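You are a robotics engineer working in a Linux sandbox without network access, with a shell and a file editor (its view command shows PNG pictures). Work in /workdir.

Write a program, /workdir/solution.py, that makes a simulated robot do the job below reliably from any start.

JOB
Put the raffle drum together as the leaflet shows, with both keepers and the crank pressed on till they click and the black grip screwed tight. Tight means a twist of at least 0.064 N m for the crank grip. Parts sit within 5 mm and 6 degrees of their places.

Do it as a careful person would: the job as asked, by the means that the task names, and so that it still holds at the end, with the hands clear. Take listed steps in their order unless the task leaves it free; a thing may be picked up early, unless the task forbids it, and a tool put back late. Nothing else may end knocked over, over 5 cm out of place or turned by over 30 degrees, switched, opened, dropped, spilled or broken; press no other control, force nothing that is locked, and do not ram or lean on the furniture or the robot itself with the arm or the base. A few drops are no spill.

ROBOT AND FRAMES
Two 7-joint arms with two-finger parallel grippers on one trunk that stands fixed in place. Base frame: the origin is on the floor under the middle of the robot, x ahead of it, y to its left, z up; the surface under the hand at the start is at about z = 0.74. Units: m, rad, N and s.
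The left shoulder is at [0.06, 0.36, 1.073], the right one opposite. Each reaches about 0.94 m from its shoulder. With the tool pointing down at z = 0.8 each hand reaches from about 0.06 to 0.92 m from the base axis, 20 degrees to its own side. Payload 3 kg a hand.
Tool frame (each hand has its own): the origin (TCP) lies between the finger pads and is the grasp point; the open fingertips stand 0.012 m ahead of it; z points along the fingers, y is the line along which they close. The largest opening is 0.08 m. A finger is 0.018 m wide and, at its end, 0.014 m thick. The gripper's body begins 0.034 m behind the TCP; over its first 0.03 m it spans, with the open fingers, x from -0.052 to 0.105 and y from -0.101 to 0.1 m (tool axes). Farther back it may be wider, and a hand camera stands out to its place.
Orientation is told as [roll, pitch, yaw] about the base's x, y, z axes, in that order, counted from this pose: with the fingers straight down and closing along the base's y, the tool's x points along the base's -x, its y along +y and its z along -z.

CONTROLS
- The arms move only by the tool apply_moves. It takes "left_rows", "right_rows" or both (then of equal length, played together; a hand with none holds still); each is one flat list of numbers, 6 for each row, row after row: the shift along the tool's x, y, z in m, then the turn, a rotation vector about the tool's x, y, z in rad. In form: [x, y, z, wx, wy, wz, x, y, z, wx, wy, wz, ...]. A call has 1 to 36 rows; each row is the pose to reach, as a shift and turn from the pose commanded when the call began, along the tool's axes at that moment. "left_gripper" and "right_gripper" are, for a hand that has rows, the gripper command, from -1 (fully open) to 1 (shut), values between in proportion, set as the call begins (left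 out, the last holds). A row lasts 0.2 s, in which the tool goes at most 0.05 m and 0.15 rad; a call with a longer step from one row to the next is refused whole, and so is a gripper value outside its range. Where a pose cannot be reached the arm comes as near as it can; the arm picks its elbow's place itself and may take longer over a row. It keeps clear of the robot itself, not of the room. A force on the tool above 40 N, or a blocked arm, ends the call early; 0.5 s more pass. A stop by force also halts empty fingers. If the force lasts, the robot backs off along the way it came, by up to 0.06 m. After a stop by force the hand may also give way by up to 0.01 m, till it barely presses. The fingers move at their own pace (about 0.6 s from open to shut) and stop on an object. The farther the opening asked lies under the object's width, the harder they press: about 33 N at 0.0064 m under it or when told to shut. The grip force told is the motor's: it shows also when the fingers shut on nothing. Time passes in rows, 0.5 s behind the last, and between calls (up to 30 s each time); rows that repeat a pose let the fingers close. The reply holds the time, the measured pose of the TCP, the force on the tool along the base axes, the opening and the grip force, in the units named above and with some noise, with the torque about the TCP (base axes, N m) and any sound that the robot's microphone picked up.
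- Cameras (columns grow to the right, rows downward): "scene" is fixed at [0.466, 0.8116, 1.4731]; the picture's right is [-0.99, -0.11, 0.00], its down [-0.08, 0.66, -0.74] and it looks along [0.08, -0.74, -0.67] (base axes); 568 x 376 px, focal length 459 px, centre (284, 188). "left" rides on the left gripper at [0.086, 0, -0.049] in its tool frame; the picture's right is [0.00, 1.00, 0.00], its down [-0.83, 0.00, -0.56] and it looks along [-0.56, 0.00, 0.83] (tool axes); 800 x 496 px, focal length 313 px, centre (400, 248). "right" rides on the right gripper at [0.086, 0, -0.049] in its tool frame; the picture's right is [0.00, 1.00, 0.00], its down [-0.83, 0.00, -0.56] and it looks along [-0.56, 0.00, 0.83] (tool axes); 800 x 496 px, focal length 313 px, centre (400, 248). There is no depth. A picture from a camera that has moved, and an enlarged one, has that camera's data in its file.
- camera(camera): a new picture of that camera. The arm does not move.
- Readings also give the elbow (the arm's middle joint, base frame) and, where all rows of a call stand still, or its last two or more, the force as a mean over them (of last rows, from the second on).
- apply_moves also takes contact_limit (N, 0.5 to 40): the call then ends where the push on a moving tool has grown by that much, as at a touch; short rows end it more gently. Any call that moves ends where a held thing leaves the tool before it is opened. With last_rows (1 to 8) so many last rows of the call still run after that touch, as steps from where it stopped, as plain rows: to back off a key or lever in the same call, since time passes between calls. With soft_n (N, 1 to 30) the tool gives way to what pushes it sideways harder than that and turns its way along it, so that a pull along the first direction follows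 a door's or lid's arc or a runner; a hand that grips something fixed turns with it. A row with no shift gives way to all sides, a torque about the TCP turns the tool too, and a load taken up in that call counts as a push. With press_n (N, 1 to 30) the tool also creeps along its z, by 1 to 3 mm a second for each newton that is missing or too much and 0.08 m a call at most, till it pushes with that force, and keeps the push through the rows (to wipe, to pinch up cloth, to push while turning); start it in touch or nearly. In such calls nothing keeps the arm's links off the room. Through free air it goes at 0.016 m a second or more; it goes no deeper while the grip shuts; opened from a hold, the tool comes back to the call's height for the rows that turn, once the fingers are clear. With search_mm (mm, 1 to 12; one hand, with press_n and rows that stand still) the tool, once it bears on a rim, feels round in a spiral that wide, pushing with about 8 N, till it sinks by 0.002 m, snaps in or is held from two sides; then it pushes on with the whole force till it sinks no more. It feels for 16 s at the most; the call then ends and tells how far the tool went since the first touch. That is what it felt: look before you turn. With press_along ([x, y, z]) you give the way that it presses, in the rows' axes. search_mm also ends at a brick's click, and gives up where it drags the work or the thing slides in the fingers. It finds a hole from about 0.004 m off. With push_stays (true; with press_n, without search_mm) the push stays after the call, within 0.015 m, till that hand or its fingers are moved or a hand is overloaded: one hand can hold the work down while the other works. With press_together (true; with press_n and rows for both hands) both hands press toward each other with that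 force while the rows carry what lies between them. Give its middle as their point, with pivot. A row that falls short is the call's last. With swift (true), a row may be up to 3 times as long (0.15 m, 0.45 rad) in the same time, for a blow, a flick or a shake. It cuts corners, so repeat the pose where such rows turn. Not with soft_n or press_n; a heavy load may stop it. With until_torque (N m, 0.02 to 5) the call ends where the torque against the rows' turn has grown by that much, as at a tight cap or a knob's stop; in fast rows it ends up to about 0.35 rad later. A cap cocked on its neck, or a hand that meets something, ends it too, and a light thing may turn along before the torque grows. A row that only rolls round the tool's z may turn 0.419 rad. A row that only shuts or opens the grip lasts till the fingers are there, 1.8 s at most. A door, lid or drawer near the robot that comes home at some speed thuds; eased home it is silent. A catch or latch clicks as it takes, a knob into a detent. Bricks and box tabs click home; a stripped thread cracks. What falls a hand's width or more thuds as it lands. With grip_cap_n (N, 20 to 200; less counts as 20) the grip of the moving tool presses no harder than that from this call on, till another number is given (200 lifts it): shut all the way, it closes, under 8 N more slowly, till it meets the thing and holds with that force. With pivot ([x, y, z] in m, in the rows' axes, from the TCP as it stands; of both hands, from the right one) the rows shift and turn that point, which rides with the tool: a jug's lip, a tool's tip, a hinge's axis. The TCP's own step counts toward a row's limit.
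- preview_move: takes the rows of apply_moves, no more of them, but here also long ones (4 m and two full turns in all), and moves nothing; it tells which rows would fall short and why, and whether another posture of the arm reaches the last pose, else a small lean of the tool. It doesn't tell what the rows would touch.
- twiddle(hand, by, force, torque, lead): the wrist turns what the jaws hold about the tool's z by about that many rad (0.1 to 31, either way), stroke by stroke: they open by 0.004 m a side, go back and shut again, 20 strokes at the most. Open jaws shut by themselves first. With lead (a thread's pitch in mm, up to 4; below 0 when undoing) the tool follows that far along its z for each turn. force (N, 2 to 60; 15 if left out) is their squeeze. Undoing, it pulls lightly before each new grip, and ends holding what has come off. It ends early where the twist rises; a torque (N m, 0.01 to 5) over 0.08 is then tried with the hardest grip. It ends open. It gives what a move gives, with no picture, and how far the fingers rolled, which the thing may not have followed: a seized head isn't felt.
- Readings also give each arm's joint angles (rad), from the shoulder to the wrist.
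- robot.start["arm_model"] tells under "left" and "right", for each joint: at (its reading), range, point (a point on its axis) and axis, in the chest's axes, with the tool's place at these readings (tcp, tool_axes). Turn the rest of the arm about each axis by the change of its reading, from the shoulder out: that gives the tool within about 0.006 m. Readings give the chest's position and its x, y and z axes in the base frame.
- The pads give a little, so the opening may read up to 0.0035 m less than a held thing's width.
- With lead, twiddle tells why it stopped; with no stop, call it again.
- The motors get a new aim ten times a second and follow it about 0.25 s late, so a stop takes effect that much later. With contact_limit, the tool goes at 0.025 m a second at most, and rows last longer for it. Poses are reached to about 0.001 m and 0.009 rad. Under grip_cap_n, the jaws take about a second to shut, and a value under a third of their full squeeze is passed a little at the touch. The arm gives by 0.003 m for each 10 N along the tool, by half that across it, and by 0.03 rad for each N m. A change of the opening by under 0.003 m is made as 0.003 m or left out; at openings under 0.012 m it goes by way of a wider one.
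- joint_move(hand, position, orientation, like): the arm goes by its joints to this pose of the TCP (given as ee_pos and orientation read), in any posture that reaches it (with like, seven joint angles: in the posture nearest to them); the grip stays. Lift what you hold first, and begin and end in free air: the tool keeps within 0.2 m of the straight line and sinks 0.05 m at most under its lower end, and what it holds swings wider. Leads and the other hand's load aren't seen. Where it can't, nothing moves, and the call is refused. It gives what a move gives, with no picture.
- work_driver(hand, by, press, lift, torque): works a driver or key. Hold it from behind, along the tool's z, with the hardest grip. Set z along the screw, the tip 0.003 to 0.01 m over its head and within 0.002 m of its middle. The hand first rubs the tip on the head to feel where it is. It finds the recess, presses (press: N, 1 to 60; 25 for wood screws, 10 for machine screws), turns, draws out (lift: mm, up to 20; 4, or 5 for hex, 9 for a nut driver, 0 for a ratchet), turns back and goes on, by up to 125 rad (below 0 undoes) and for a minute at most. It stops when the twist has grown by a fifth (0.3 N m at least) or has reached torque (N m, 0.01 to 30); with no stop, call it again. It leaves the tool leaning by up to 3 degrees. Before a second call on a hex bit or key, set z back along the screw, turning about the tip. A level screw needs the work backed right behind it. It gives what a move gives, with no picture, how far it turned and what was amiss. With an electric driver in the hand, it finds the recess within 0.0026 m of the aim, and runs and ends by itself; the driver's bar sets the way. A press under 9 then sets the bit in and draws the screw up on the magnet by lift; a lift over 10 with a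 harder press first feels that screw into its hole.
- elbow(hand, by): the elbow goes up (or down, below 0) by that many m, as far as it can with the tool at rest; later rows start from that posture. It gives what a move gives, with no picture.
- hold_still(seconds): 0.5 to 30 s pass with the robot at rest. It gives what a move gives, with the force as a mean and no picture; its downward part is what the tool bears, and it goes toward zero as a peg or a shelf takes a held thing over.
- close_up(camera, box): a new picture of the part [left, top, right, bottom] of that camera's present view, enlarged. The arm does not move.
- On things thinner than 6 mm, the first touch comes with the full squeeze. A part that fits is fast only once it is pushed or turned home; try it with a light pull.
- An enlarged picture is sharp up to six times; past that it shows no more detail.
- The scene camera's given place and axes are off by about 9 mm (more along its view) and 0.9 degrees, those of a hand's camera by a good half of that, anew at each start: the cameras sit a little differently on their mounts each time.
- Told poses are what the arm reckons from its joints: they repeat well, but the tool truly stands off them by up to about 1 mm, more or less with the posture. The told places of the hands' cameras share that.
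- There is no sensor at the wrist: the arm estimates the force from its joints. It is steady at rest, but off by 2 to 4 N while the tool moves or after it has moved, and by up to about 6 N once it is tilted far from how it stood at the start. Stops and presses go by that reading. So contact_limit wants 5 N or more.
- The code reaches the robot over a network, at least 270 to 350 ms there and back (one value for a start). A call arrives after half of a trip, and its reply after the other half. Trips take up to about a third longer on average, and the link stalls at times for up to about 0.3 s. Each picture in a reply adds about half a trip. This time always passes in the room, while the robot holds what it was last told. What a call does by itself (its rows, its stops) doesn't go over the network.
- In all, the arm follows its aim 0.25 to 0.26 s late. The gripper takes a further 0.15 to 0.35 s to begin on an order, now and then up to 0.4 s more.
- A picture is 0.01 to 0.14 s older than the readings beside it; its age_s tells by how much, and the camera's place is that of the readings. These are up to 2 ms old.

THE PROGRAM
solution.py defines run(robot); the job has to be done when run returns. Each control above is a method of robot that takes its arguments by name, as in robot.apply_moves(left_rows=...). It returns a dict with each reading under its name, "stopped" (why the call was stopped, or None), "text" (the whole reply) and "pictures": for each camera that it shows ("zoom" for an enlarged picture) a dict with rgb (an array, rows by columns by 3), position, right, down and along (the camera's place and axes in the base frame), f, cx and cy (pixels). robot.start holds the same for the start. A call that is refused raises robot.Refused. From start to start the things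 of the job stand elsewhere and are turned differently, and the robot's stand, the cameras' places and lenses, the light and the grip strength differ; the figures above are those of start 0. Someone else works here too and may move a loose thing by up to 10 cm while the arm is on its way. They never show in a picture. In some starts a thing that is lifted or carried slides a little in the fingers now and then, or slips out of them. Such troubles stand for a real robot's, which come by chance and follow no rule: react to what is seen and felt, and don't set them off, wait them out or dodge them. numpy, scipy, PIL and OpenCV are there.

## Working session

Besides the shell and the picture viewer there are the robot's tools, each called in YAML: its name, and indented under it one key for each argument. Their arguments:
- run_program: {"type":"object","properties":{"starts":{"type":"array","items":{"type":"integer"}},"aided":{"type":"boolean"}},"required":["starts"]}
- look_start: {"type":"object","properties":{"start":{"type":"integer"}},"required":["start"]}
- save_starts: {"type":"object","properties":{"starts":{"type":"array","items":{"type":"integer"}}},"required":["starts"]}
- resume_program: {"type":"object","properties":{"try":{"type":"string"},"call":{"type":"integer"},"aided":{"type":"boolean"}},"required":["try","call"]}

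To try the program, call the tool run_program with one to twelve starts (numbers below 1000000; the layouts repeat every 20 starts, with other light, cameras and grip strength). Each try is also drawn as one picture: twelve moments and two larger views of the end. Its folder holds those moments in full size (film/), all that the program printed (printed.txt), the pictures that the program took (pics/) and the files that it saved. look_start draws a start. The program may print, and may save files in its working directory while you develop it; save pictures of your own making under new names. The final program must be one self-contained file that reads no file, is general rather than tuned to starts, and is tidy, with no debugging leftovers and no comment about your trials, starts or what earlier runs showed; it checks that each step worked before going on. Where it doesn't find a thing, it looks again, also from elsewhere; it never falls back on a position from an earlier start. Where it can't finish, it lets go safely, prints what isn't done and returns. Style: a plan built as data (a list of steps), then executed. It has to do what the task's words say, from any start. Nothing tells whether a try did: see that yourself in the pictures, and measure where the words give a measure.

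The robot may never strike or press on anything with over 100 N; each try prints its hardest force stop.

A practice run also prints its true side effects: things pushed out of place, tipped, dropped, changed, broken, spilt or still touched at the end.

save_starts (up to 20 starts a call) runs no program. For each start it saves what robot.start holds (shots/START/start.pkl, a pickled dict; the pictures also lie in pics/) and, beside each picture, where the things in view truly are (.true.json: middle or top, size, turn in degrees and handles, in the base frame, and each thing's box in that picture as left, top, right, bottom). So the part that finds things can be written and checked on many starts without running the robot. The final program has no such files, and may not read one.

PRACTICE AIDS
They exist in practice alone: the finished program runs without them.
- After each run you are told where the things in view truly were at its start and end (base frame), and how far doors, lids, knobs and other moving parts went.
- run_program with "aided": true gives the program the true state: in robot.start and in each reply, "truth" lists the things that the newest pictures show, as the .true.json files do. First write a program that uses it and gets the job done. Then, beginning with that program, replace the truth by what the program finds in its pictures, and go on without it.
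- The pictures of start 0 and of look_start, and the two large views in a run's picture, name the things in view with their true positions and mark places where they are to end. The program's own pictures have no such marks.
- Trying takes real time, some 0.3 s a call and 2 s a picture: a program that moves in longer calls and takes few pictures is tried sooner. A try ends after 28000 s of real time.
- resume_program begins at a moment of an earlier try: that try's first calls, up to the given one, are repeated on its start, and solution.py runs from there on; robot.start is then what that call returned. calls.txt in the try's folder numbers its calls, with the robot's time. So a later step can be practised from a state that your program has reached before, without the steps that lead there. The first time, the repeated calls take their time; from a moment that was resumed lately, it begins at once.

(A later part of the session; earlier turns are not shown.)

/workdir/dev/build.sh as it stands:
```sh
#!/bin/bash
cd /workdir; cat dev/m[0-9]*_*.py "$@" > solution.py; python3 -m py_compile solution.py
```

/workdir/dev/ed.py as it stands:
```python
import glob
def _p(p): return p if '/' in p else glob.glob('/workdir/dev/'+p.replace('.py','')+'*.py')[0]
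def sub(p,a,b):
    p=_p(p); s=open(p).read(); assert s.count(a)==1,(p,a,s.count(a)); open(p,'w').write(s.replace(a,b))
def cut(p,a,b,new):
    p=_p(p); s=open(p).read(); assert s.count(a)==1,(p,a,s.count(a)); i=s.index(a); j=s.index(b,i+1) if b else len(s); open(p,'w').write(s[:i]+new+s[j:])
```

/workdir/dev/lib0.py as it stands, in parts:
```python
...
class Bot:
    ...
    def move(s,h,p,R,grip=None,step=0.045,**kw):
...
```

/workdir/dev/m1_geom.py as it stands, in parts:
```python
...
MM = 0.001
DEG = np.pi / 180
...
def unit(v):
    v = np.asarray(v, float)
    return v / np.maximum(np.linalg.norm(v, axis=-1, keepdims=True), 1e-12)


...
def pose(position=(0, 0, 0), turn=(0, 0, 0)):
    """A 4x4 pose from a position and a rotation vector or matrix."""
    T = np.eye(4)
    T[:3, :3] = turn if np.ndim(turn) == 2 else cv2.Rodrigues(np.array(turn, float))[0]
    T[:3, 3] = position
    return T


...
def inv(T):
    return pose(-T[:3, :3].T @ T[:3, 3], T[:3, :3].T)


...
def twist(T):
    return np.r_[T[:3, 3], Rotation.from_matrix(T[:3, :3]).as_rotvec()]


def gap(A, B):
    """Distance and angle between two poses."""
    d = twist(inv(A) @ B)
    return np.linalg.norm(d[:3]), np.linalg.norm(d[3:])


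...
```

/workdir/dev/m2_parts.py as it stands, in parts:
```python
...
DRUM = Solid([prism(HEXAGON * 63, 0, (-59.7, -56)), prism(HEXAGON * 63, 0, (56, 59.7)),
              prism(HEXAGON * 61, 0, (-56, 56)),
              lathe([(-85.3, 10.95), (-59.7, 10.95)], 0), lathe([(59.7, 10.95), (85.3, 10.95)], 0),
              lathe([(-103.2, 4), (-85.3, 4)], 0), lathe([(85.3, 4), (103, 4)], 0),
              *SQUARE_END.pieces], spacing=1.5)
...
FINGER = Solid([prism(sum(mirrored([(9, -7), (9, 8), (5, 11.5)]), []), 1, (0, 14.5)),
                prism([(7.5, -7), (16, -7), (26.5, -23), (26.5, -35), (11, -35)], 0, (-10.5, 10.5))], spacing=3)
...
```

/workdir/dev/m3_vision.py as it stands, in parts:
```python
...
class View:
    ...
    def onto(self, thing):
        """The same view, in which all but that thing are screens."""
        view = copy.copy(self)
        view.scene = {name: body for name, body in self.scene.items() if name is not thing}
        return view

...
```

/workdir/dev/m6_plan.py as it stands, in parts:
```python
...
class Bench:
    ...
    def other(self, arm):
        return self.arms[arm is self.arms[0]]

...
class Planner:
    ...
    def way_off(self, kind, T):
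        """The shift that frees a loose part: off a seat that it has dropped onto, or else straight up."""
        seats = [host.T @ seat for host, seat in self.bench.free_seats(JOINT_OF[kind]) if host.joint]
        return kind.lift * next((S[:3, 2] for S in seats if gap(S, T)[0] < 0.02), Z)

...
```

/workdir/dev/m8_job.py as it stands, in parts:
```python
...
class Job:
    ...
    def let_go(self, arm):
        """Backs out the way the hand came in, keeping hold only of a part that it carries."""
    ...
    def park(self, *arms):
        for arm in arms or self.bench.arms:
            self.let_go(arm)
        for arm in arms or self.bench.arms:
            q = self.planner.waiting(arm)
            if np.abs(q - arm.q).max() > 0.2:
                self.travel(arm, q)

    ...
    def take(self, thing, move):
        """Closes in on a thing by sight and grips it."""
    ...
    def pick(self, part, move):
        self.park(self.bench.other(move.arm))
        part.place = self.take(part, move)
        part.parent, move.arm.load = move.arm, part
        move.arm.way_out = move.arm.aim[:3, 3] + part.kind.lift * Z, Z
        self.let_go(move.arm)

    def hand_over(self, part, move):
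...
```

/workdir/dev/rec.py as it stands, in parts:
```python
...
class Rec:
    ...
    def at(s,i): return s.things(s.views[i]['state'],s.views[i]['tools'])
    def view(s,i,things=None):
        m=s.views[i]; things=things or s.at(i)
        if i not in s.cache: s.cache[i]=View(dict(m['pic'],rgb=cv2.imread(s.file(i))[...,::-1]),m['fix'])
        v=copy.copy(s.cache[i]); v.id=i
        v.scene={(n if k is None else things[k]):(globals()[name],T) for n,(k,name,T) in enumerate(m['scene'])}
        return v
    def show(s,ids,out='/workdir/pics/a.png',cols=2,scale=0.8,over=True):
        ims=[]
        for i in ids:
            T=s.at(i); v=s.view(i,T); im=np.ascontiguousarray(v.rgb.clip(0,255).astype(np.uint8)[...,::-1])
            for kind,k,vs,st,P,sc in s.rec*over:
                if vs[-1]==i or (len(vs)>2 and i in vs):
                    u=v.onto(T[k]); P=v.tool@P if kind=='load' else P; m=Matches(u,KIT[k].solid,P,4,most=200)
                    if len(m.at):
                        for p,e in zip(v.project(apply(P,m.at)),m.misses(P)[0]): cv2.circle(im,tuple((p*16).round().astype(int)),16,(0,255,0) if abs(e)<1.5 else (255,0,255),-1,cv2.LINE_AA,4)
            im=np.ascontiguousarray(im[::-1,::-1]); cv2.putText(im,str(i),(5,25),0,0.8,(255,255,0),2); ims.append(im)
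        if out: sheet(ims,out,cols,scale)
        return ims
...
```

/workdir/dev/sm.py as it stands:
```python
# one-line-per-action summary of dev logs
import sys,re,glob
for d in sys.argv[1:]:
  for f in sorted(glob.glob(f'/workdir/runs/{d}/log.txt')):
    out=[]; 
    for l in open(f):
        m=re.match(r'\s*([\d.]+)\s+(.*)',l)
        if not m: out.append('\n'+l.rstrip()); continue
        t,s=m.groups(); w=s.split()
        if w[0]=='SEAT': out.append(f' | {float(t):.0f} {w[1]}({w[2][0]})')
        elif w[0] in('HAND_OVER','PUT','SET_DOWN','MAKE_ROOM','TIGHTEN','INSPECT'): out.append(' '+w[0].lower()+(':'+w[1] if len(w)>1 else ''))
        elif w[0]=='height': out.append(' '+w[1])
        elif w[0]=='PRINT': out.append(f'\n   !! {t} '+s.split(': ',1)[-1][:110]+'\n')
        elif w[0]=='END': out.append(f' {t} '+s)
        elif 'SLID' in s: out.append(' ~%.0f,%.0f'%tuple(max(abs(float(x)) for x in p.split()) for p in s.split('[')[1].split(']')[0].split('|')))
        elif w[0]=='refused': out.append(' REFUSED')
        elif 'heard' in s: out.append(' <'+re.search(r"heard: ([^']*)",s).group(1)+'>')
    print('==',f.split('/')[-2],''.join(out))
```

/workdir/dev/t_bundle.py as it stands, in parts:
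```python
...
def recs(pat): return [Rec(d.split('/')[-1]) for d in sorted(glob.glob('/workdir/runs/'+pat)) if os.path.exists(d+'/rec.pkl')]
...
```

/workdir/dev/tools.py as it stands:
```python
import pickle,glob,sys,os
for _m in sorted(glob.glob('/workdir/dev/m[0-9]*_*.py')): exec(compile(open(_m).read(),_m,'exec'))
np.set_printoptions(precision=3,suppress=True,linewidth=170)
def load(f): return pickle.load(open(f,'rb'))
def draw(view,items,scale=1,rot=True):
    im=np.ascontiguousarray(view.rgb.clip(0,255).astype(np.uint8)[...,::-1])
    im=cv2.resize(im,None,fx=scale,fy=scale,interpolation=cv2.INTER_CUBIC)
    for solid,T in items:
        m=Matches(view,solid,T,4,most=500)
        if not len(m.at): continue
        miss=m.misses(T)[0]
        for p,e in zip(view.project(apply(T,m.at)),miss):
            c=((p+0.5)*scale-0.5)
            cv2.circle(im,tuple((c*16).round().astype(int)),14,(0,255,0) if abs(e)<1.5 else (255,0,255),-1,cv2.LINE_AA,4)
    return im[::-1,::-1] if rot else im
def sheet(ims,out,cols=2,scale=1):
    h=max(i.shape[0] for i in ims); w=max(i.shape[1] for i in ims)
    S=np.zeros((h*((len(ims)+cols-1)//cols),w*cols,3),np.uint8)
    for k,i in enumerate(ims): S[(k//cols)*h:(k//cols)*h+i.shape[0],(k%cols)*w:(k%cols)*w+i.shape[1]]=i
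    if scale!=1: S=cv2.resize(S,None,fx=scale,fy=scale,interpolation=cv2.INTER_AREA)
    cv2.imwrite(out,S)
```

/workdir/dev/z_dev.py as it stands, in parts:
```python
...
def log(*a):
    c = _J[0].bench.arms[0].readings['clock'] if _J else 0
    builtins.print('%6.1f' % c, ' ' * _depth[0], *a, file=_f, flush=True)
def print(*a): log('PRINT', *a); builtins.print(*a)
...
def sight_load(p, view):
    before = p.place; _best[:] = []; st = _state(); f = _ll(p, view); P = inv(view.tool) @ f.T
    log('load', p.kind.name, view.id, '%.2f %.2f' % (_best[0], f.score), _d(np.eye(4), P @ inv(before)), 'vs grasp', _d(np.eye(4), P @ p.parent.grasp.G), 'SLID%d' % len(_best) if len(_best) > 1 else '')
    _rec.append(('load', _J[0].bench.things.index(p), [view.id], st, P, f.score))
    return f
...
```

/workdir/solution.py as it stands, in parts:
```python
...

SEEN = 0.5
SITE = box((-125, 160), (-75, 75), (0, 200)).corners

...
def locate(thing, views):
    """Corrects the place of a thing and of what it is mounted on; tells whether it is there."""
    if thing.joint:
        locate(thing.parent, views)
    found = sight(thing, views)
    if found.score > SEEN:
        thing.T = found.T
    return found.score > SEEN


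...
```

```bash
cd /workdir && export OMP_NUM_THREADS=1 OPENBLAS_NUM_THREADS=1 && python3 - <<'E'
exec(open('dev/ed.py').read())
sub('m8','''        self.park(self.bench.other(move.arm))
        part.place = self.take(part, move)
        part.parent, move.arm.load = move.arm, part
        move.arm.way_out = move.arm.aim[:3, 3] + part.kind.lift * Z, Z
        self.let_go(move.arm)
''','''        arm, lift = move.arm, self.planner.way_off(part.kind, part.T)
        self.park(self.bench.other(arm))
        part.place = self.take(part, move)
        part.parent, arm.load, arm.way_out = arm, part, (arm.aim[:3, 3] + lift, unit(lift))
        self.let_go(arm)
''')
E
cat > /tmp/l.py <<'E'
exec(open('/workdir/dev/t_bundle.py').read())
import time
for R in recs(sys.argv[1]):
    out=[]
    for k,i,vs,st,P,sc in R.rec:
        if k!='load': continue
        th=R.at(vs[0]); v=R.view(vs[0],th); tool=v.tool
        for n,(s,T) in list(v.scene.items()):
            if s is FINGER and gap(T,tool)[0]<0.03: v.scene[n]=(s,T@pose((0,1.3*MM,0)))
        t0=time.time(); f=sight_load(th[i],v); d=twist(inv(tool)@f.T@inv(th[i].place))/np.repeat([MM,DEG],3)
        out.append('%s%d %.2f(%.1f,%.1f,%.0f)'%(th[i].kind.name[0],vs[0],f.score,d[0],d[2],np.linalg.norm(d[3:])))
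    print(R.d[-6:],' '.join(out))
E
python3 /tmp/l.py '024_start[012]' > /tmp/1.out & python3 /tmp/l.py '024_start[346]'; wait; cat /tmp/1.out; grep -n "load drum" runs/024_start4/log.txt | cut -c1-120
```

```text
start3 p6 0.91(0.1,-0.6,0) p9 0.90(-0.0,-0.0,0) p10 0.85(0.3,-0.0,0) p14 0.91(-0.1,-0.0,0) p17 0.90(-0.3,-0.0,0) p18 0.89(0.0,-0.0,0) s22 0.80(-0.2,-0.0,0) s23 0.83(0.1,-0.0,0) d37 0.98(0.6,-1.3,1) d38 0.93(0.7,-1.3,1) k42 0.98(-0.4,-0.2,0) k43 0.97(1.5,-0.8,1) k47 0.98(0.4,-0.7,2) k48 0.98(2.0,-1.0,1) c54 0.86(0.2,-1.1,0) c55 0.86(1.7,-1.3,0) c60 0.77(0.2,0.0,0) c61 0.87(0.0,-0.0,0) c66 0.76(0.1,0.0,0) c67 0.86(0.0,-0.0,0) c68 0.88(0.0,0.0,0)
start4 p6 0.91(-0.5,-0.3,0) p9 0.82(-0.1,-0.0,1) p10 0.85(0.1,-0.0,1) p14 0.81(-0.4,-0.0,0) p17 0.87(0.2,-0.0,0) p18 0.86(0.3,-0.0,0) s22 0.83(0.2,-0.0,0) s23 0.98(0.3,-0.0,0) d39 0.53(1.2,0.3,19) d45 0.62(-2.1,4.9,91)
start6 p6 0.81(-0.1,-0.0,0) p9 0.82(-0.5,-0.0,0) p10 0.79(0.3,-0.0,0) p14 0.73(-0.4,-0.0,0) p17 0.90(1.3,-0.1,1) p18 0.86(0.1,-0.0,0) s22 0.95(-0.4,-0.0,0) s23 0.96(0.2,-0.0,0) d37 0.93(0.5,-1.5,0) d38 0.89(1.4,-1.5,0) k42 0.96(0.9,2.0,2) k43 0.85(-0.1,-0.0,0) k47 0.91(0.2,1.9,3) k48 0.72(0.3,-0.0,0) c64 0.78(0.6,-1.0,1) c65 0.75(0.1,-0.0,0) g71 0.75(-1.4,-0.5,2) g74 0.91(-1.1,0.5,2) g79 0.94(-1.7,1.2,1) g80 0.91(-0.1,0.0,0)
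start0 p7 0.90(0.4,-0.0,0) p10 0.90(0.1,-0.6,0) p11 0.81(0.4,-0.0,0) p15 0.80(0.4,-0.0,0) p18 0.93(-0.5,-0.0,1) p19 0.89(0.1,-0.0,0) s23 0.94(1.1,-1.1,0) s24 0.95(0.2,-0.0,0) d29 0.96(0.1,-0.0,0) d30 0.96(0.2,-0.0,0) k34 0.99(0.6,0.8,0) k35 0.97(2.1,-1.3,0) k39 0.96(0.4,-0.5,2) k40 0.89(-0.2,-0.0,1) c46 0.74(0.7,-1.5,1) c47 0.87(0.0,-0.0,0) g53 0.88(-0.9,-0.2,1) g58 0.82(-0.1,0.0,0) g63 0.81(-0.1,0.0,0) g64 0.88(-0.0,0.0,0)
start1 p6 0.93(1.0,-0.7,1) p9 0.83(-0.1,-0.8,0) p10 0.86(0.1,-0.0,0) p14 0.76(-0.0,-0.0,0) p17 0.93(1.6,-0.9,0) p18 0.79(0.5,-0.0,0) s22 0.92(0.0,-0.0,0) s23 0.92(0.1,-0.0,0) d27 0.96(0.1,-0.9,0) d28 0.97(0.9,-0.9,0) k32 0.93(0.4,-0.0,0) k33 0.99(0.4,-0.0,1) k37 0.98(0.3,-0.7,1) k38 0.91(0.1,-0.0,0) c42 0.75(1.6,-0.8,1) c47 0.75(0.4,-1.2,0) c48 0.78(0.0,-0.0,1) g57 0.80(1.1,-0.4,4) g62 0.81(0.2,-0.1,3) g65 0.80(0.5,0.0,0) g66 0.98(-0.4,-0.0,0)
start2 p6 0.81(0.1,-0.0,0) p9 0.85(0.1,-0.0,0) p10 0.87(0.1,-0.0,0) p14 0.83(0.3,-0.0,0) p17 0.91(-0.6,-0.2,0) p18 0.90(0.2,-0.0,0) s22 0.98(0.7,-0.7,0) s23 0.98(0.4,0.0,0) s26 0.94(0.3,-0.0,0) s27 0.99(0.2,-0.0,0) s30 0.94(0.4,0.0,0) s31 0.98(0.3,0.0,0) s32 0.97(0.1,-0.0,0) s35 0.95(-0.1,-0.0,0) s39 0.77(0.2,-0.0,0)
178: 330.6     load drum 32 0.36 0.51 [0.7 -0.3 -0.4 | 0.2 24.1 0.1] vs grasp [-0.0 0.0 0.0 | 0.0 0.0 0.0] SLID
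181: 337.1      load drum 33 0.36 0.48 [-0.0 0.0 0.0 | 0.0 0.0 0.0] vs grasp [-0.0 0.0 0.0 | 0.0 0.0 0.0] SLID
196: 361.8     load drum 36 0.40 0.55 [-0.2 0.0 5.0 | -0.3 12.5 0.9] vs grasp [-0.0 0.0 0.0 | 0.0 0.0 0.0] SLID
199: 365.3      load drum 37 0.51 0.59 [-1.1 0.1 6.7 | -0.3 -19.9 -1.5] vs grasp [-0.0 0.0 0.0 | 0.0 0.0 0.0] SLID
202: 370.5       load drum 38 0.49 0.56 [-5.9 0.2 -0.4 | 0.0 -19.7 0.4] vs grasp [-0.0 0.0 0.0 | 0.0 0.0 0.0] SLID
205: 375.4        load drum 39 0.37 0.54 [-3.9 -0.1 -0.5 | -0.0 -0.7 0.1] vs grasp [-3.9 -0.1 -0.5 | -0.0 -0.7 0.1] SLID
213: 395.8    load drum 41 0.55 0.60 [0.9 -0.0 -0.3 | -0.0 7.5 -0.7] vs grasp [0.0 -0.0 -0.0 | 0.0 0.0 0.0] SLID
216: 398.8     load drum 42 0.44 0.52 [2.5 -0.1 2.2 | -0.0 -6.0 -0.4] vs grasp [0.0 0.0 -0.0 | 0.0 0.0 0.0] SLID
219: 401.8      load drum 43 0.45 0.56 [-6.1 0.0 0.0 | -0.0 0.5 0.4] vs grasp [0.0 -0.0 -0.0 | 0.0 0.0 0.0] SLID
222: 404.4       load drum 44 0.50 0.57 [0.3 0.1 5.8 | -0.1 0.7 -0.5] vs grasp [0.0 -0.0 -0.0 | 0.0 0.0 0.0] SLID
225: 407.2        load drum 45 0.49 0.52 [-0.7 0.0 -0.8 | 0.0 1.2 -0.1] vs grasp [-0.7 0.0 -0.8 | 0.0 1.2 -0.1] SLID
```

```bash
cd /workdir && export OMP_NUM_THREADS=1 OPENBLAS_NUM_THREADS=1 && cat > /tmp/l2.py <<'E'
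exec(open('/workdir/dev/t_bundle.py').read())
import time
R=Rec('024_start4'); ims=[]
for n in (32,33,36,39,41,45):
    th=R.at(n); v=R.view(n,th); tool=v.tool; t0=time.time(); f=sight_load(th[2],v)
    print(n,v.f,'%.2f %.2f'%(f.score,f.share),twist(inv(tool)@f.T@inv(th[2].place))/np.repeat([MM,DEG],3),f.T[:3,0],time.time()-t0); ims.append(draw(v.onto(th[2]),[(DRUM,f.T)]))
sheet(ims,'pics/a.png',3,0.6)
E
python3 /tmp/l2.py
```

```text
32 313.4 0.95 0.65 [-0.463 -0.558  4.354 -5.876 33.991  6.261] [ 0.306 -0.91   0.281] 8.387743711471558
33 447.6 0.94 0.65 [-0.932 -0.405  4.66  -4.628  9.891  7.191] [ 0.009 -0.985  0.174] 3.4174082279205322
36 447.6 0.95 0.66 [-0.842 -0.431  4.801 -4.596 11.224  7.392] [ 0.006 -0.98   0.199] 3.314880609512329
39 530.1 0.49 0.72 [  1.12   -2.766   0.462 -17.308  -0.288   8.662] [-0.001 -1.    -0.008] 8.85599970817566
41 545.7 0.55 0.71 [-0.157  0.268 -0.186  0.245 -0.4    0.551] [-0.71  -0.704 -0.016] 8.929138660430908
45 523.1 0.54 0.70 [ 0.181  0.893 -0.746  0.719  0.588 -0.057] [-0.713 -0.702  0.011] 8.799315929412842
```

View /workdir/pics/a.png

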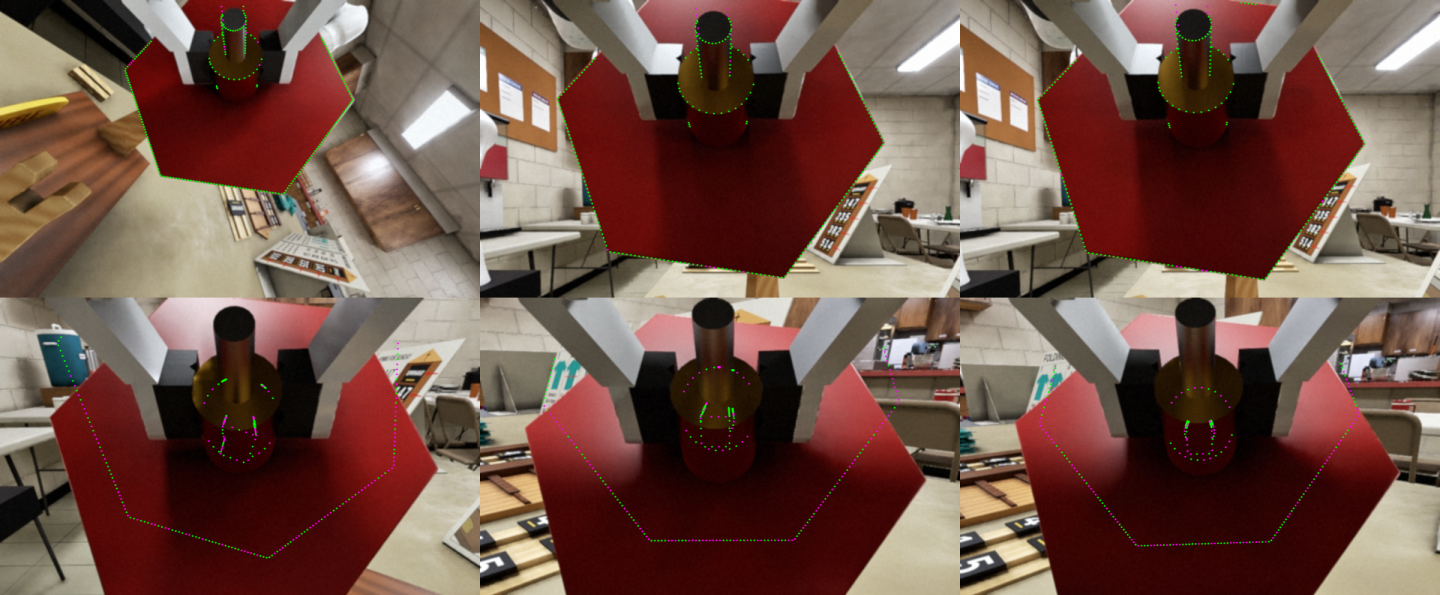

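```bash
cd /workdir && export OMP_NUM_THREADS=1 OPENBLAS_NUM_THREADS=1 && python3 - <<'E'
exec(open('dev/ed.py').read())
sub('m7','SEEN = 0.5\n','SEEN, SEEN_IN_HAND = 0.5, 0.62\n')
sub('m8','            if found.score > SEEN:\n','            if found.score > SEEN_IN_HAND:\n')
E
dev/build.sh dev/z_dev.py; python3 -m pyflakes solution.py 2>&1 | head
```

```text
python3.13: No module named pyflakes
```

run_program:
  starts: [41,42,43,44,45,47,51,52]

```text
start 41: the program ran to its end; ended at 1146 s after 612 calls; force stops 0; side effects: none; picture: runs/026_start41/film.png
truly, at the start (base frame, m): raffle base middle [0.518, 0.022, 0.753], turned -90.0 degrees; forked post middle [0.576, -0.153, 0.746], turned 2.0 degrees; forked post middle [0.675, -0.262, 0.746], turned 6.0 degrees; ticket drum middle [0.546, 0.296, 0.795], turned 177.0 degrees; raffle sign middle [0.364, -0.052, 0.768], turned -78.0 degrees; brass keeper middle [0.388, 0.351, 0.748], turned -74.0 degrees; brass keeper middle [0.405, 0.166, 0.748], turned 127.0 degrees; drum crank middle [0.371, 0.095, 0.75], turned 144.0 degrees; crank grip middle [0.534, -0.241, 0.752], turned -127.0 degrees; leaflet middle [0.841, 0.03, 0.873], turned -94.0 degrees; sign rest middle [0.364, -0.052, 0.747], turned -78.0 degrees
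truly, at the end (base frame, m): raffle base middle [0.518, 0.022, 0.753], turned -90.0 degrees; forked post middle [0.528, -0.07, 0.818], turned -90.0 degrees; forked post middle [0.529, 0.115, 0.819], turned 90.0 degrees; ticket drum middle [0.528, 0.016, 0.866], turned 177.0 degrees; raffle sign middle [0.46, 0.022, 0.78], turned -90.0 degrees; brass keeper middle [0.529, 0.116, 0.887], turned 90.0 degrees; brass keeper middle [0.528, -0.07, 0.887], turned -90.0 degrees; drum crank middle [0.527, -0.089, 0.839], turned 175.0 degrees; crank grip middle [0.527, -0.108, 0.811], turned 180.0 degrees; number card middle [0.406, 0.501, 0.754], turned -92.0 degrees; number card middle [0.406, 0.569, 0.754], turned -90.0 degrees; number card middle [0.488, 0.501, 0.754], turned -89.0 degrees; number card middle [0.488, 0.569, 0.754], turned -88.0 degrees; card rest middle [0.529, 0.535, 0.746], turned -90.0 degrees; heading card middle [0.595, 0.535, 0.754], turned -89.0 degrees
Setback while trying to stand both posts in the base: the post was held amiss and has been put down.
Setback while trying to start the grip on the crank's stud: the right arm refused a move: it found no way there; nothing moved.
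Setback while trying to start the grip on the crank's stud: the crank isn't where it was.
The raffle drum is put together.

start 42: the program ran to its end; ended at 861 s after 438 calls; force stops 0; side effects: none; picture: runs/026_start42/film.png
truly, at the start (base frame, m): raffle base middle [0.66, 0.047, 0.753], turned 82.0 degrees; forked post middle [0.749, -0.143, 0.746], turned 11.0 degrees; forked post middle [0.708, -0.24, 0.746], turned 7.0 degrees; ticket drum middle [0.678, 0.278, 0.795], turned 177.0 degrees; raffle sign middle [0.51, 0.015, 0.768], turned -105.0 degrees; brass keeper middle [0.442, 0.177, 0.748], turned 73.0 degrees; brass keeper middle [0.586, 0.387, 0.748], turned -153.0 degrees; drum crank middle [0.599, -0.149, 0.75], turned -48.0 degrees; crank grip middle [0.457, -0.115, 0.752], turned 16.0 degrees; sign rest middle [0.51, 0.015, 0.747], turned -105.0 degrees; number card middle [0.506, 0.501, 0.754], turned -92.0 degrees; number card middle [0.588, 0.501, 0.754], turned -89.0 degrees
truly, at the end (base frame, m): raffle base middle [0.66, 0.047, 0.753], turned 82.0 degrees; forked post middle [0.663, 0.139, 0.818], turned 82.0 degrees; forked post middle [0.638, -0.045, 0.819], turned 82.0 degrees; ticket drum middle [0.652, 0.053, 0.866], turned -174.0 degrees; raffle sign middle [0.718, 0.039, 0.78], turned -98.0 degrees; brass keeper middle [0.663, 0.139, 0.887], turned 82.0 degrees; brass keeper middle [0.638, -0.047, 0.887], turned -98.0 degrees; drum crank middle [0.666, 0.157, 0.839], turned -23.0 degrees; crank grip middle [0.669, 0.176, 0.811], turned 172.0 degrees; number card middle [0.506, 0.501, 0.754], turned -92.0 degrees; number card middle [0.506, 0.569, 0.754], turned -90.0 degrees; number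 card middle [0.588, 0.501, 0.754], turned -89.0 degrees; number card middle [0.588, 0.569, 0.754], turned -88.0 degrees
The raffle drum is put together.

start 43: the program ran to its end; ended at 1156 s after 603 calls; force stops 0; side effects: none; picture: runs/026_start43/film.png
truly, at the start (base frame, m): raffle base middle [0.544, 0.048, 0.753], turned -108.0 degrees; forked post middle [0.599, -0.152, 0.746], turned -11.0 degrees; forked post middle [0.559, -0.256, 0.746], turned 8.0 degrees; ticket drum middle [0.502, 0.292, 0.795], turned 174.0 degrees; raffle sign middle [0.32, 0.041, 0.768], turned -92.0 degrees; brass keeper middle [0.397, 0.425, 0.748], turned 1.0 degrees; brass keeper middle [0.329, 0.166, 0.748], turned 5.0 degrees; drum crank middle [0.464, -0.181, 0.75], turned -178.0 degrees; crank grip middle [0.372, -0.207, 0.752], turned -166.0 degrees; leaflet middle [0.778, 0.143, 0.873], turned -90.0 degrees; heading card middle [0.545, 0.535, 0.754], turned -89.0 degrees; number card middle [0.438, 0.501, 0.754], turned -89.0 degrees; card rest middle [0.479, 0.535, 0.746], turned -90.0 degrees
truly, at the end (base frame, m): raffle base middle [0.544, 0.048, 0.753], turned -108.0 degrees; forked post middle [0.582, 0.133, 0.818], turned 72.0 degrees; forked post middle [0.526, -0.042, 0.818], turned -108.0 degrees; ticket drum middle [0.551, 0.037, 0.866], turned 141.0 degrees; raffle sign middle [0.489, 0.065, 0.78], turned -107.0 degrees; brass keeper middle [0.526, -0.042, 0.887], turned -107.0 degrees; brass keeper middle [0.582, 0.133, 0.887], turned 72.0 degrees; drum crank middle [0.52, -0.063, 0.839], turned -16.0 degrees; crank grip middle [0.515, -0.081, 0.811], turned -17.0 degrees; number card middle [0.356, 0.501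, 0.754], turned -92.0 degrees; number card middle [0.356, 0.569, 0.754], turned -90.0 degrees; number card middle [0.438, 0.501, 0.754], turned -89.0 degrees; number card middle [0.438, 0.569, 0.754], turned -88.0 degrees; card rest middle [0.479, 0.535, 0.746], turned -90.0 degrees; heading card middle [0.545, 0.535, 0.754], turned -89.0 degrees
Setback while trying to stand both posts in the base: the post slipped out of the fingers.
Setback while trying to start the grip on the crank's stud: the fingers met something on the way to the drum.
Setback while trying to start the grip on the crank's stud: found no way to bring the grip to its place.
Setback while trying to screw the grip tight: the grip isn't where it was.
The raffle drum is put together.

start 44: the program ran to its end; ended at 475 s after 268 calls; force stops 0; side effects: none; picture: runs/026_start44/film.png
truly, at the start (base frame, m): raffle base middle [0.719, 0.033, 0.753], turned -41.0 degrees; forked post middle [0.739, -0.152, 0.746], turned -3.0 degrees; forked post middle [0.753, -0.233, 0.746], turned 7.0 degrees; ticket drum middle [0.731, 0.306, 0.795], turned -150.0 degrees; raffle sign middle [0.524, 0.086, 0.768], turned -118.0 degrees; brass keeper middle [0.51, 0.254, 0.748], turned 131.0 degrees; brass keeper middle [0.533, 0.199, 0.748], turned 59.0 degrees; drum crank middle [0.587, -0.215, 0.75], turned 100.0 degrees; crank grip middle [0.53, -0.171, 0.752], turned -58.0 degrees; sign rest middle [0.524, 0.086, 0.747], turned -118.0 degrees; number card middle [0.638, 0.501, 0.754], turned -89.0 degrees; number card middle [0.556, 0.501, 0.754], turned -92.0 degrees
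truly, at the end (base frame, m): raffle base middle [0.721, 0.035, 0.753], turned -59.0 degrees; forked post middle [0.681, 0.119, 0.818], turned 121.0 degrees; forked post middle [0.778, -0.038, 0.818], turned 121.0 degrees; ticket drum middle [0.734, 0.032, 0.866], turned 31.0 degrees; raffle sign middle [0.671, 0.005, 0.78], turned -59.0 degrees; brass keeper middle [0.681, 0.119, 0.887], turned 120.0 degrees; drum crank middle [0.587, -0.215, 0.75], turned 100.0 degrees; crank grip middle [0.53, -0.171, 0.752], turned -58.0 degrees; sign rest middle [0.524, 0.086, 0.747], turned -118.0 degrees; leaflet middle [1.017, 0.012, 0.873], turned -82.0 degrees; number card middle [0.638, 0.501, 0.754], turned -89.0 degrees; card rest middle [0.679, 0.535, 0.746], turned -90.0 degrees; heading card middle [0.745, 0.535, 0.754], turned -89.0 degrees
Setback while trying to stand both posts in the base: the post slipped out of the fingers.
~^^^^^^^^^^^^^^^^^^^^^^
  File "solution.py", line 2059, in g
    try: return f(self, *a, **k)
                ~^^^^^^^^^^^^^^^
  File "solution.py", line 1909, in mount
    self.make_room(joint)
    ~~~~~~~~~~~~~~^^^^^^^
  File "solution.py", line 2059, in g
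    try: return f(self, *a, **k)
                ~^^^^^^^^^^^^^^^
  File "solution.py", line 1894, in make_room
    base.T = sight(base, views, 15 * MM).T
             ~~~~~^^^^^^^^^^^^^^^^^^^^^^
  File "solution.py", line 2101, in sight
    f = _sight(thing, views, *a); _rec.append(('sight', _J[0].bench.things.index(thing), [v.id for v in views], _state(), f.T, f.score))
TypeError: sight() takes 2 positional arguments but 3 were given

start 45: the program ran to its end; ended at 894 s after 474 calls; force stops 0; side effects: none; picture: runs/026_start45/film.png
truly, at the start (base frame, m): raffle base middle [0.58, -0.018, 0.753], turned 3.0 degrees; forked post middle [0.595, -0.195, 0.746], turned 13.0 degrees; forked post middle [0.639, -0.292, 0.746], turned -5.0 degrees; ticket drum middle [0.631, 0.237, 0.795], turned -157.0 degrees; raffle sign middle [0.399, 0.037, 0.768], turned -95.0 degrees; brass keeper middle [0.37, 0.317, 0.748], turned -32.0 degrees; brass keeper middle [0.389, 0.184, 0.748], turned 130.0 degrees; drum crank middle [0.438, -0.164, 0.75], turned 146.0 degrees; crank grip middle [0.453, -0.242, 0.752], turned -156.0 degrees; sign rest middle [0.399, 0.037, 0.747], turned -95.0 degrees; number card middle [0.488, 0.451, 0.754], turned -89.0 degrees; number card middle [0.406, 0.451, 0.754], turned -92.0 degrees; card rest middle [0.529, 0.485, 0.746], turned -90.0 degrees; heading card middle [0.595, 0.485, 0.754], turned -89.0 degrees
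truly, at the end (base frame, m): raffle base middle [0.552, -0.022, 0.753], turned 57.0 degrees; forked post middle [0.478, -0.085, 0.838], turned 56.0 degrees; forked post middle [0.593, 0.061, 0.818], turned 57.0 degrees; ticket drum middle [0.542, -0.005, 0.875], turned -73.0 degrees; raffle sign middle [0.601, -0.054, 0.78], turned -123.0 degrees; brass keeper middle [0.593, 0.061, 0.887], turned -123.0 degrees; brass keeper middle [0.478, -0.088, 0.906], turned 56.0 degrees; drum crank middle [0.44, 0.164, 0.75], turned -89.0 degrees; crank grip middle [0.453, -0.242, 0.752], turned -156.0 degrees; sign rest middle [0.399, 0.037, 0.747], turned -95.0 degrees; leaflet middle [0.877, 0.054, 0.873], turned -89.0 degrees
Setback while trying to lay the drum in the forks: the drum slipped out of the fingers.
Setback while trying to press the crank on till it clicks: found no way to get at the place of the crank.
Setback while trying to press the crank on till it clicks: the fingers didn't close squarely on the post.
Setback while trying to press the crank on till it clicks: found no way to get at the place of the crank.
~^^^^^^^^^^^^^^^^^^^^^^
  File "solution.py", line 2059, in g
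    try: return f(self, *a, **k)
                ~^^^^^^^^^^^^^^^
  File "solution.py", line 1909, in mount
    self.make_room(joint)
    ~~~~~~~~~~~~~~^^^^^^^
  File "solution.py", line 2059, in g
    try: return f(self, *a, **k)
                ~^^^^^^^^^^^^^^^
  File "solution.py", line 1894, in make_room
    base.T = sight(base, views, 15 * MM).T
             ~~~~~^^^^^^^^^^^^^^^^^^^^^^
  File "solution.py", line 2101, in sight
    f = _sight(thing, views, *a); _rec.append(('sight', _J[0].bench.things.index(thing), [v.id for v in views], _state(), f.T, f.score))
TypeError: sight() takes 2 positional arguments but 3 were given

start 47: the program ran to its end; ended at 233 s after 127 calls; force stops 0; side effects: none; picture: runs/026_start47/film.png
truly, at the start (base frame, m): raffle base middle [0.578, 0.103, 0.753], turned 95.0 degrees; forked post middle [0.483, -0.075, 0.746], turned 3.0 degrees; forked post middle [0.657, -0.178, 0.746], turned 9.0 degrees; ticket drum middle [0.529, 0.368, 0.795], turned -163.0 degrees; raffle sign middle [0.431, 0.132, 0.768], turned -114.0 degrees; brass keeper middle [0.353, 0.136, 0.748], turned 63.0 degrees; brass keeper middle [0.436, 0.244, 0.748], turned 71.0 degrees; drum crank middle [0.343, -0.118, 0.75], turned 114.0 degrees; crank grip middle [0.379, 0.034, 0.752], turned -8.0 degrees; sign rest middle [0.431, 0.132, 0.747], turned -114.0 degrees; number card middle [0.438, 0.551, 0.754], turned -89.0 degrees; number card middle [0.356, 0.551, 0.754], turned -92.0 degrees; leaflet middle [0.801, 0.166, 0.873], turned -93.0 degrees; card rest middle [0.479, 0.585, 0.746], turned -90.0 degrees; heading card middle [0.545, 0.585, 0.754], turned -89.0 degrees
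truly, at the end (base frame, m): raffle base middle [0.548, 0.073, 0.753], turned 65.0 degrees; forked post middle [0.5, -0.006, 0.818], turned -115.0 degrees; forked post middle [0.577, 0.16, 0.818], turned -115.0 degrees; ticket drum middle [0.529, 0.368, 0.795], turned -163.0 degrees; raffle sign middle [0.431, 0.132, 0.768], turned -114.0 degrees; brass keeper middle [0.353, 0.136, 0.748], turned 63.0 degrees; drum crank middle [0.343, -0.118, 0.75], turned 114.0 degrees; crank grip middle [0.379, 0.034, 0.752], turned -8.0 degrees; sign rest middle [0.431, 0.132, 0.747], turned -114.0 degrees; leaflet middle [0.801, 0.166, 0.873], turned -93.0 degrees
~^^^^^^^^^^^^^^^^^^^^^^
  File "solution.py", line 2059, in g
    try: return f(self, *a, **k)
                ~^^^^^^^^^^^^^^^
  File "solution.py", line 1909, in mount
    self.make_room(joint)
    ~~~~~~~~~~~~~~^^^^^^^
  File "solution.py", line 2059, in g
    try: return f(self, *a, **k)
                ~^^^^^^^^^^^^^^^
  File "solution.py", line 1894, in make_room
    base.T = sight(base, views, 15 * MM).T
             ~~~~~^^^^^^^^^^^^^^^^^^^^^^
  File "solution.py", line 2101, in sight
    f = _sight(thing, views, *a); _rec.append(('sight', _J[0].bench.things.index(thing), [v.id for v in views], _state(), f.T, f.score))
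TypeError: sight() takes 2 positional arguments but 3 were given

start 51: the program ran to its end; ended at 653 s after 349 calls; force stops 0; side effects: none; picture: runs/026_start51/film.png
truly, at the start (base frame, m): raffle base middle [0.613, 0.057, 0.753], turned -93.0 degrees; forked post middle [0.662, -0.129, 0.746], turned 9.0 degrees; forked post middle [0.705, -0.263, 0.746], turned -2.0 degrees; ticket drum middle [0.643, 0.301, 0.795], turned -173.0 degrees; raffle sign middle [0.467, 0.104, 0.768], turned -74.0 degrees; brass keeper middle [0.57, 0.418, 0.748], turned 95.0 degrees; brass keeper middle [0.485, 0.203, 0.748], turned -119.0 degrees; drum crank middle [0.767, 0.036, 0.75], turned 57.0 degrees; crank grip middle [0.505, -0.222, 0.752], turned -75.0 degrees; number card middle [0.588, 0.501, 0.754], turned -89.0 degrees; number card middle [0.506, 0.501, 0.754], turned -92.0 degrees; card rest middle [0.629, 0.535, 0.746], turned -90.0 degrees; heading card middle [0.695, 0.535, 0.754], turned -89.0 degrees; number card middle [0.588, 0.569, 0.754], turned -88.0 degrees
truly, at the end (base frame, m): raffle base middle [0.613, 0.057, 0.753], turned -93.0 degrees; forked post middle [0.629, 0.149, 0.818], turned 87.0 degrees; forked post middle [0.618, -0.035, 0.818], turned 87.0 degrees; ticket drum middle [0.622, 0.048, 0.866], turned -3.0 degrees; raffle sign middle [0.555, 0.061, 0.78], turned -93.0 degrees; brass keeper middle [0.618, -0.035, 0.887], turned 87.0 degrees; brass keeper middle [0.629, 0.149, 0.887], turned -93.0 degrees; drum crank middle [0.56, -0.283, 0.749], turned -171.0 degrees; crank grip middle [0.505, -0.222, 0.752], turned -75.0 degrees; number card middle [0.506, 0.501, 0.754], turned -92.0 degrees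; number card middle [0.506, 0.569, 0.754], turned -90.0 degrees; number card middle [0.588, 0.501, 0.754], turned -89.0 degrees; number card middle [0.588, 0.569, 0.754], turned -88.0 degrees
Setback while trying to press the crank on till it clicks: the crank slipped out of the fingers.
Setback while trying to press the crank on till it clicks: found no way to get at the place of the crank.
Setback while trying to press the crank on till it clicks: found no way to get at the place of the crank.
Setback while trying to press the crank on till it clicks: found no way to get at the place of the crank.
Not done: press the crank on till it clicks; start the grip on the crank's stud; screw the grip tight; let the crank hang down; check the drum with the hands clear.

start 52: the program ran to its end; ended at 1047 s after 532 calls; force stops 0; side effects: none; picture: runs/026_start52/film.png
truly, at the start (base frame, m): raffle base middle [0.512, -0.037, 0.753], turned -87.0 degrees; forked post middle [0.48, -0.237, 0.746], turned -16.0 degrees; forked post middle [0.657, -0.285, 0.746], turned 16.0 degrees; ticket drum middle [0.582, 0.186, 0.795], turned 173.0 degrees; raffle sign middle [0.371, -0.067, 0.768], turned -92.0 degrees; brass keeper middle [0.629, 0.052, 0.748], turned 112.0 degrees; brass keeper middle [0.426, 0.142, 0.748], turned 98.0 degrees; drum crank middle [0.459, -0.345, 0.75], turned -75.0 degrees; crank grip middle [0.386, -0.384, 0.752], turned -114.0 degrees; sign rest middle [0.371, -0.067, 0.747], turned -92.0 degrees; leaflet middle [0.833, 0.067, 0.873], turned -86.0 degrees; number card middle [0.488, 0.401, 0.754], turned -89.0 degrees; number card middle [0.406, 0.401, 0.754], turned -92.0 degrees
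truly, at the end (base frame, m): raffle base middle [0.512, -0.037, 0.753], turned -87.0 degrees; forked post middle [0.517, 0.056, 0.819], turned -87.0 degrees; forked post middle [0.526, -0.128, 0.818], turned -87.0 degrees; ticket drum middle [0.522, -0.043, 0.866], turned -178.0 degrees; raffle sign middle [0.454, -0.04, 0.78], turned -87.0 degrees; brass keeper middle [0.526, -0.128, 0.887], turned -87.0 degrees; brass keeper middle [0.517, 0.056, 0.887], turned 93.0 degrees; drum crank middle [0.527, -0.148, 0.839], turned -178.0 degrees; crank grip middle [0.527, -0.167, 0.811], turned 3.0 degrees; number card middle [0.406, 0.469, 0.754], turned -90.0 degrees; number card middle [0.406, 0.401, 0.754], turned -92.0 degrees; number card middle [0.488, 0.469, 0.754], turned -88.0 degrees; number card middle [0.488, 0.401, 0.754], turned -89.0 degrees; card rest middle [0.529, 0.435, 0.746], turned -90.0 degrees; heading card middle [0.595, 0.435, 0.754], turned -89.0 degrees; hymn board middle [0.545, 0.66, 0.754], turned -90.0 degrees
Setback while trying to press the crank on till it clicks: the crank isn't where it was.
Setback while trying to press the crank on till it clicks: the crank isn't where it was.
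Setback while trying to press the crank on till it clicks: the crank isn't where it was.
The raffle drum is put together.
```

```bash
cd /workdir; python3 dev/sm.py '026_*' | grep -v '^ *File\|^ *~\|^ *try\|^$\|^    [a-z]' | cut -c1-420
```

```text
== 026_start41  hand_over:post ~1,0 | 95 post(r) 68.5 26.3 17.5 17.6 17.8 17.7 17.5 -1.2 hand_over:post ~4,1 hand_over:post ~2,5 ~2,1 set_down:right
   !! 187.1 the post was held amiss and has been put down.
 hand_over:post | 300 post(l) 69.9 27.7 0.3 | 340 sign(r) 57.8 17.0 8.1 9.2 8.4 8.8 0.2 | 402 drum(l) ~1,8 | 408 drum(l) 126.1 44.1 0.6 | 455 keeper(r) 59.1 18.5 1.2 <snap> | 510 keeper(l) 61.5 19.9 1.2 <snap> put:crank ~1,2 | 644 crank(r) ~0,5 65.1 25.0 0.5 <snap> put:grip ~2,2 hand_over:grip ~2,1 | 846 grip(r) REFUSED REFUSED REFUSED REFUSED
   !! 854.7 the right arm refused a move: it found no way there; nothing moved.
 | 876 grip(r)
   !! 901.0 the crank isn't where it was.
 | 928 grip(r) ~1,2 60.6 18.8 1.7 tighten inspect
   !! 1146.3 PRINT The raffle drum is put together.
 1146.3 END real 1380 cpu 113 views 117
== 026_start42  hand_over:post ~1,0 | 111 post(l) 67.8 27.0 0.7 hand_over:post ~1,0 | 194 post(l) ~1,0 68.4 26.7 -0.2 | 231 sign(l) ~1,0 60.2 16.5 8.6 9.9 1.3 | 279 drum(l) ~1,4 119.6 42.9 0.2 | 324 keeper(l) 60.4 18.6 1.0 <snap> | 369 keeper(l) 60.3 18.6 1.2 <snap> put:crank | 490 crank(l) 65.5 25.1 0.7 <snap> hand_over:grip ~0,1 | 645 grip(l) 60.0 19.3 1.3 tighten inspect
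   !! 860.9 PRINT The raffle drum is put together.
 860.9 END real 1063 cpu 71 views 84
== 026_start43 
   !! 71.6 the post slipped out of the fingers.
 hand_over:post | 191 post(l) ~0,0 69.7 27.0 0.3 hand_over:post | 259 post(r) 69.4 26.8 -0.1 | 300 sign(r) 59.3 16.8 0.5 | 345 drum(l) REFUSED ~0,2 122.5 43.2 0.2 | 398 keeper(l) 60.4 19.1 1.3 <snap> | 453 keeper(l) ~2,1 59.3 18.8 1.9 <snap> | 537 crank(r) ~0,1 65.7 25.8 15.3 14.0 -2.0 <snap> hand_over:grip | 691 grip(r)
   !! 708.3 the fingers met something on the way to the drum.
 put:grip ~1,3
   !! 772.8 found no way to bring the grip to its place.
 | 830 grip(r) 62.7 18.5 10.8 1.4 tighten
   !! 897.6 the grip isn't where it was.
 tighten inspect
   !! 1155.5 PRINT The raffle drum is put together.
 1155.5 END real 1346 cpu 106 views 127
== 026_start44 
   !! 100.0 the post slipped out of the fingers.
 hand_over:post | 218 post(l) 69.6 27.1 0.2 hand_over:post | 294 post(l) 69.3 26.8 -0.5 | 336 sign(r) ~1,0 58.4 16.7 10.2 1.4 | 382 drum(l) ~0,7 | 387 drum(l) 124.7 42.3 0.3 | 426 keeper(l) 59.5 18.7 0.9 <snap> make_room:keeper
TypeError: sight() takes 2 positional arguments but 3 were given
 474.9 END real 519 cpu 56 views 57
== 026_start45  hand_over:post | 95 post(l) 69.8 27.0 -0.2 hand_over:post ~5,2 hand_over:post ~1,0 | 171 post(l) 69.7 27.3 0.2 hand_over:sign ~2,0 hand_over:sign ~2,0 | 284 sign(r) ~1,0 58.7 17.0 0.6 | 319 drum(r) <thud>
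   !! 320.8 the drum slipped out of the fingers.
 | 409 drum(r) ~1,12 | 413 drum(r) ~0,1 123.2 ~2,14 | 421 drum(r) REFUSED ~1,11 | 444 drum(r) 125.1 43.0 31.7 25.8 31.7 32.7 30.9 30.9 33.0 31.3 30.8 32.6 -0.4 | 539 keeper(l) ~1,2 60.6 18.6 1.1 <snap> | 592 keeper(r) 62.4 19.1 2.9 <snap> make_room:crank
   !! 656.7 found no way to get at the place of the crank.
 make_room:crank put:crank
   !! 771.2 the fingers didn't close squarely on the post.
 make_room:crank
   !! 805.8 found no way to get at the place of the crank.
 make_room:crank
TypeError: sight() takes 2 positional arguments but 3 were given
 893.7 END real 1062 cpu 178 views 105
== 026_start47  hand_over:post | 104 post(l) 69.2 27.1 0.9 hand_over:post | 186 post(l) 68.6 26.6 0.6 make_room:sign
TypeError: sight() takes 2 positional arguments but 3 were given
 232.5 END real 273 cpu 29 views 23
== 026_start51  put:crank hand_over:post | 144 post(l) 68.6 26.9 0.8 hand_over:post | 221 post(l) ~1,0 68.6 27.4 -0.1 | 256 sign(l) 58.9 16.7 0.1 | 292 drum(l) ~0,7 | 298 drum(l) 124.9 42.7 0.8 | 337 keeper(l) 60.7 19.1 1.2 <snap> | 382 keeper(l) 60.1 19.1 1.7 <snap> | 462 crank(r) <thud>
   !! 468.2 the crank slipped out of the fingers.
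 make_room:crank
   !! 540.2 found no way to get at the place of the crank.
 make_room:crank
   !! 596.6 found no way to get at the place of the crank.
 make_room:crank
   !! 652.4 found no way to get at the place of the crank.
   !! 652.4 press the crank on till it clicks; start the grip on the crank's stud; screw the grip tight; let the crank han
 652.4 END real 873 cpu 250 views 82
== 026_start52  put:keeper hand_over:post | 145 post(r) 69.3 27.8 -0.3 hand_over:post | 223 post(l) ~0,0 68.4 27.4 0.4 | 265 sign(l) 59.8 16.8 0.7 | 307 drum(l) ~1,1 123.6 42.3 0.5 | 361 keeper(r) 61.3 19.5 1.1 <snap> | 404 keeper(r) 60.9 18.8 0.9 <snap>
   !! 474.0 the crank isn't where it was.
   !! 516.7 the crank isn't where it was.
   !! 561.0 the crank isn't where it was.
 | 617 crank(r) 66.6 25.1 1.4 <snap> hand_over:grip REFUSED ~1,1 put:grip ~1,2 | 824 grip(r) ~2,1 62.1 18.4 1.9 tighten inspect
   !! 1046.7 PRINT The raffle drum is put together.
 1046.7 END real 1259 cpu 104 views 114
```

```bash
cd /workdir && cat > dev/lg.sh <<'E'
#!/bin/bash
# lg.sh run t0 t1 : compact log between two times
awk -v a=$2 -v b=$3 '$1+0>=a && $1+0<=b' /workdir/runs/$1/log.txt | grep -v "MOUNT\| line \[[^]]*\] F [^w]*w[0-9.]* *$\| jaws \[[^]]*\] F [^w]*w[3-9][0-9].[0-9] *$" | sed 's/  */ /g; s/-0\.0/0/g; s/\b0\.0\b/0/g; s/a contact[^[]*/STOP/' | cut -c1-${W:-150}
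E
chmod +x dev/lg.sh; dev/lg.sh 026_start41 95 112; echo; dev/lg.sh 026_start41 160 188; python3 dev/rec.py 026_start41 9 10 14 15 16 17
```

```text
 95.0 SEAT post right g[0] c0.3 at[0.529, 069, 0.768]
 100.6 load post 9 0.89 0.89 [-0.5 0.2 0 | -0.2 0.1 0.4] vs grasp [0.1 0 0.5 | -0.2 0.1 0.4] 
 100.6 sight base [9] 1.00/0.61 [0.9 0.4 0.5 | 0 0 0.2] 
 100.6 height 68.5
 104.7 . r touch [0.1 -0.2 0.6 | -0.2 0.1 0.2] F [0.4, -1.0, -1.1] w30.0 
 104.7 load post 10 0.86 0.86 [0 0 0 | 0 0.1 -0.2] vs grasp [0.1 0 0.5 | -0.2 0.1 0.1] 
 104.7 sight base [9, 10] 1.00/0.61 [0.1 -0.2 0.1 | 0 0 0] 
 104.7 height 26.3
 107.3 . r touch [0 0 0.3 | -0.2 0.2 0] F [-0.3, -1.7, -1.1] w30.0 
 110.3 . r touch [-0.2 -0.2 -20.5 | -0.2 0.2 0] F [-0.2, 0.2, 0.6] w30.0 stopped in row 6 (right hand): the force on the tool changed by as muc 
 110.3 height 17.5

 162.7 load post 15 0.43 0.62 [-0.9 -2.2 -0.5 | 0.3 -4.9 1.1] vs grasp [-0.9 -2.2 -0.5 | 0.3 -4.9 1.1] SLID50
 162.7 load post 16 0.40 0.50 [-1.5 -1.6 0.2 | 0 -0.7 1.2] vs grasp [-1.5 -1.6 0.2 | 0 -0.7 1.2] SLID50
 162.7 SET_DOWN right
 183.7 . r touch [-0.1 0.4 -3.6 | 0.2 0 -0.1] F [0, -0.8, 1.3] w41.6 stopped in row 36 (right hand): the force on the tool changed by as mu 
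 187.1 PRINT Setback while trying to stand both posts in the base: the post was held amiss and has been put down.
 187.1 SURVEY
```

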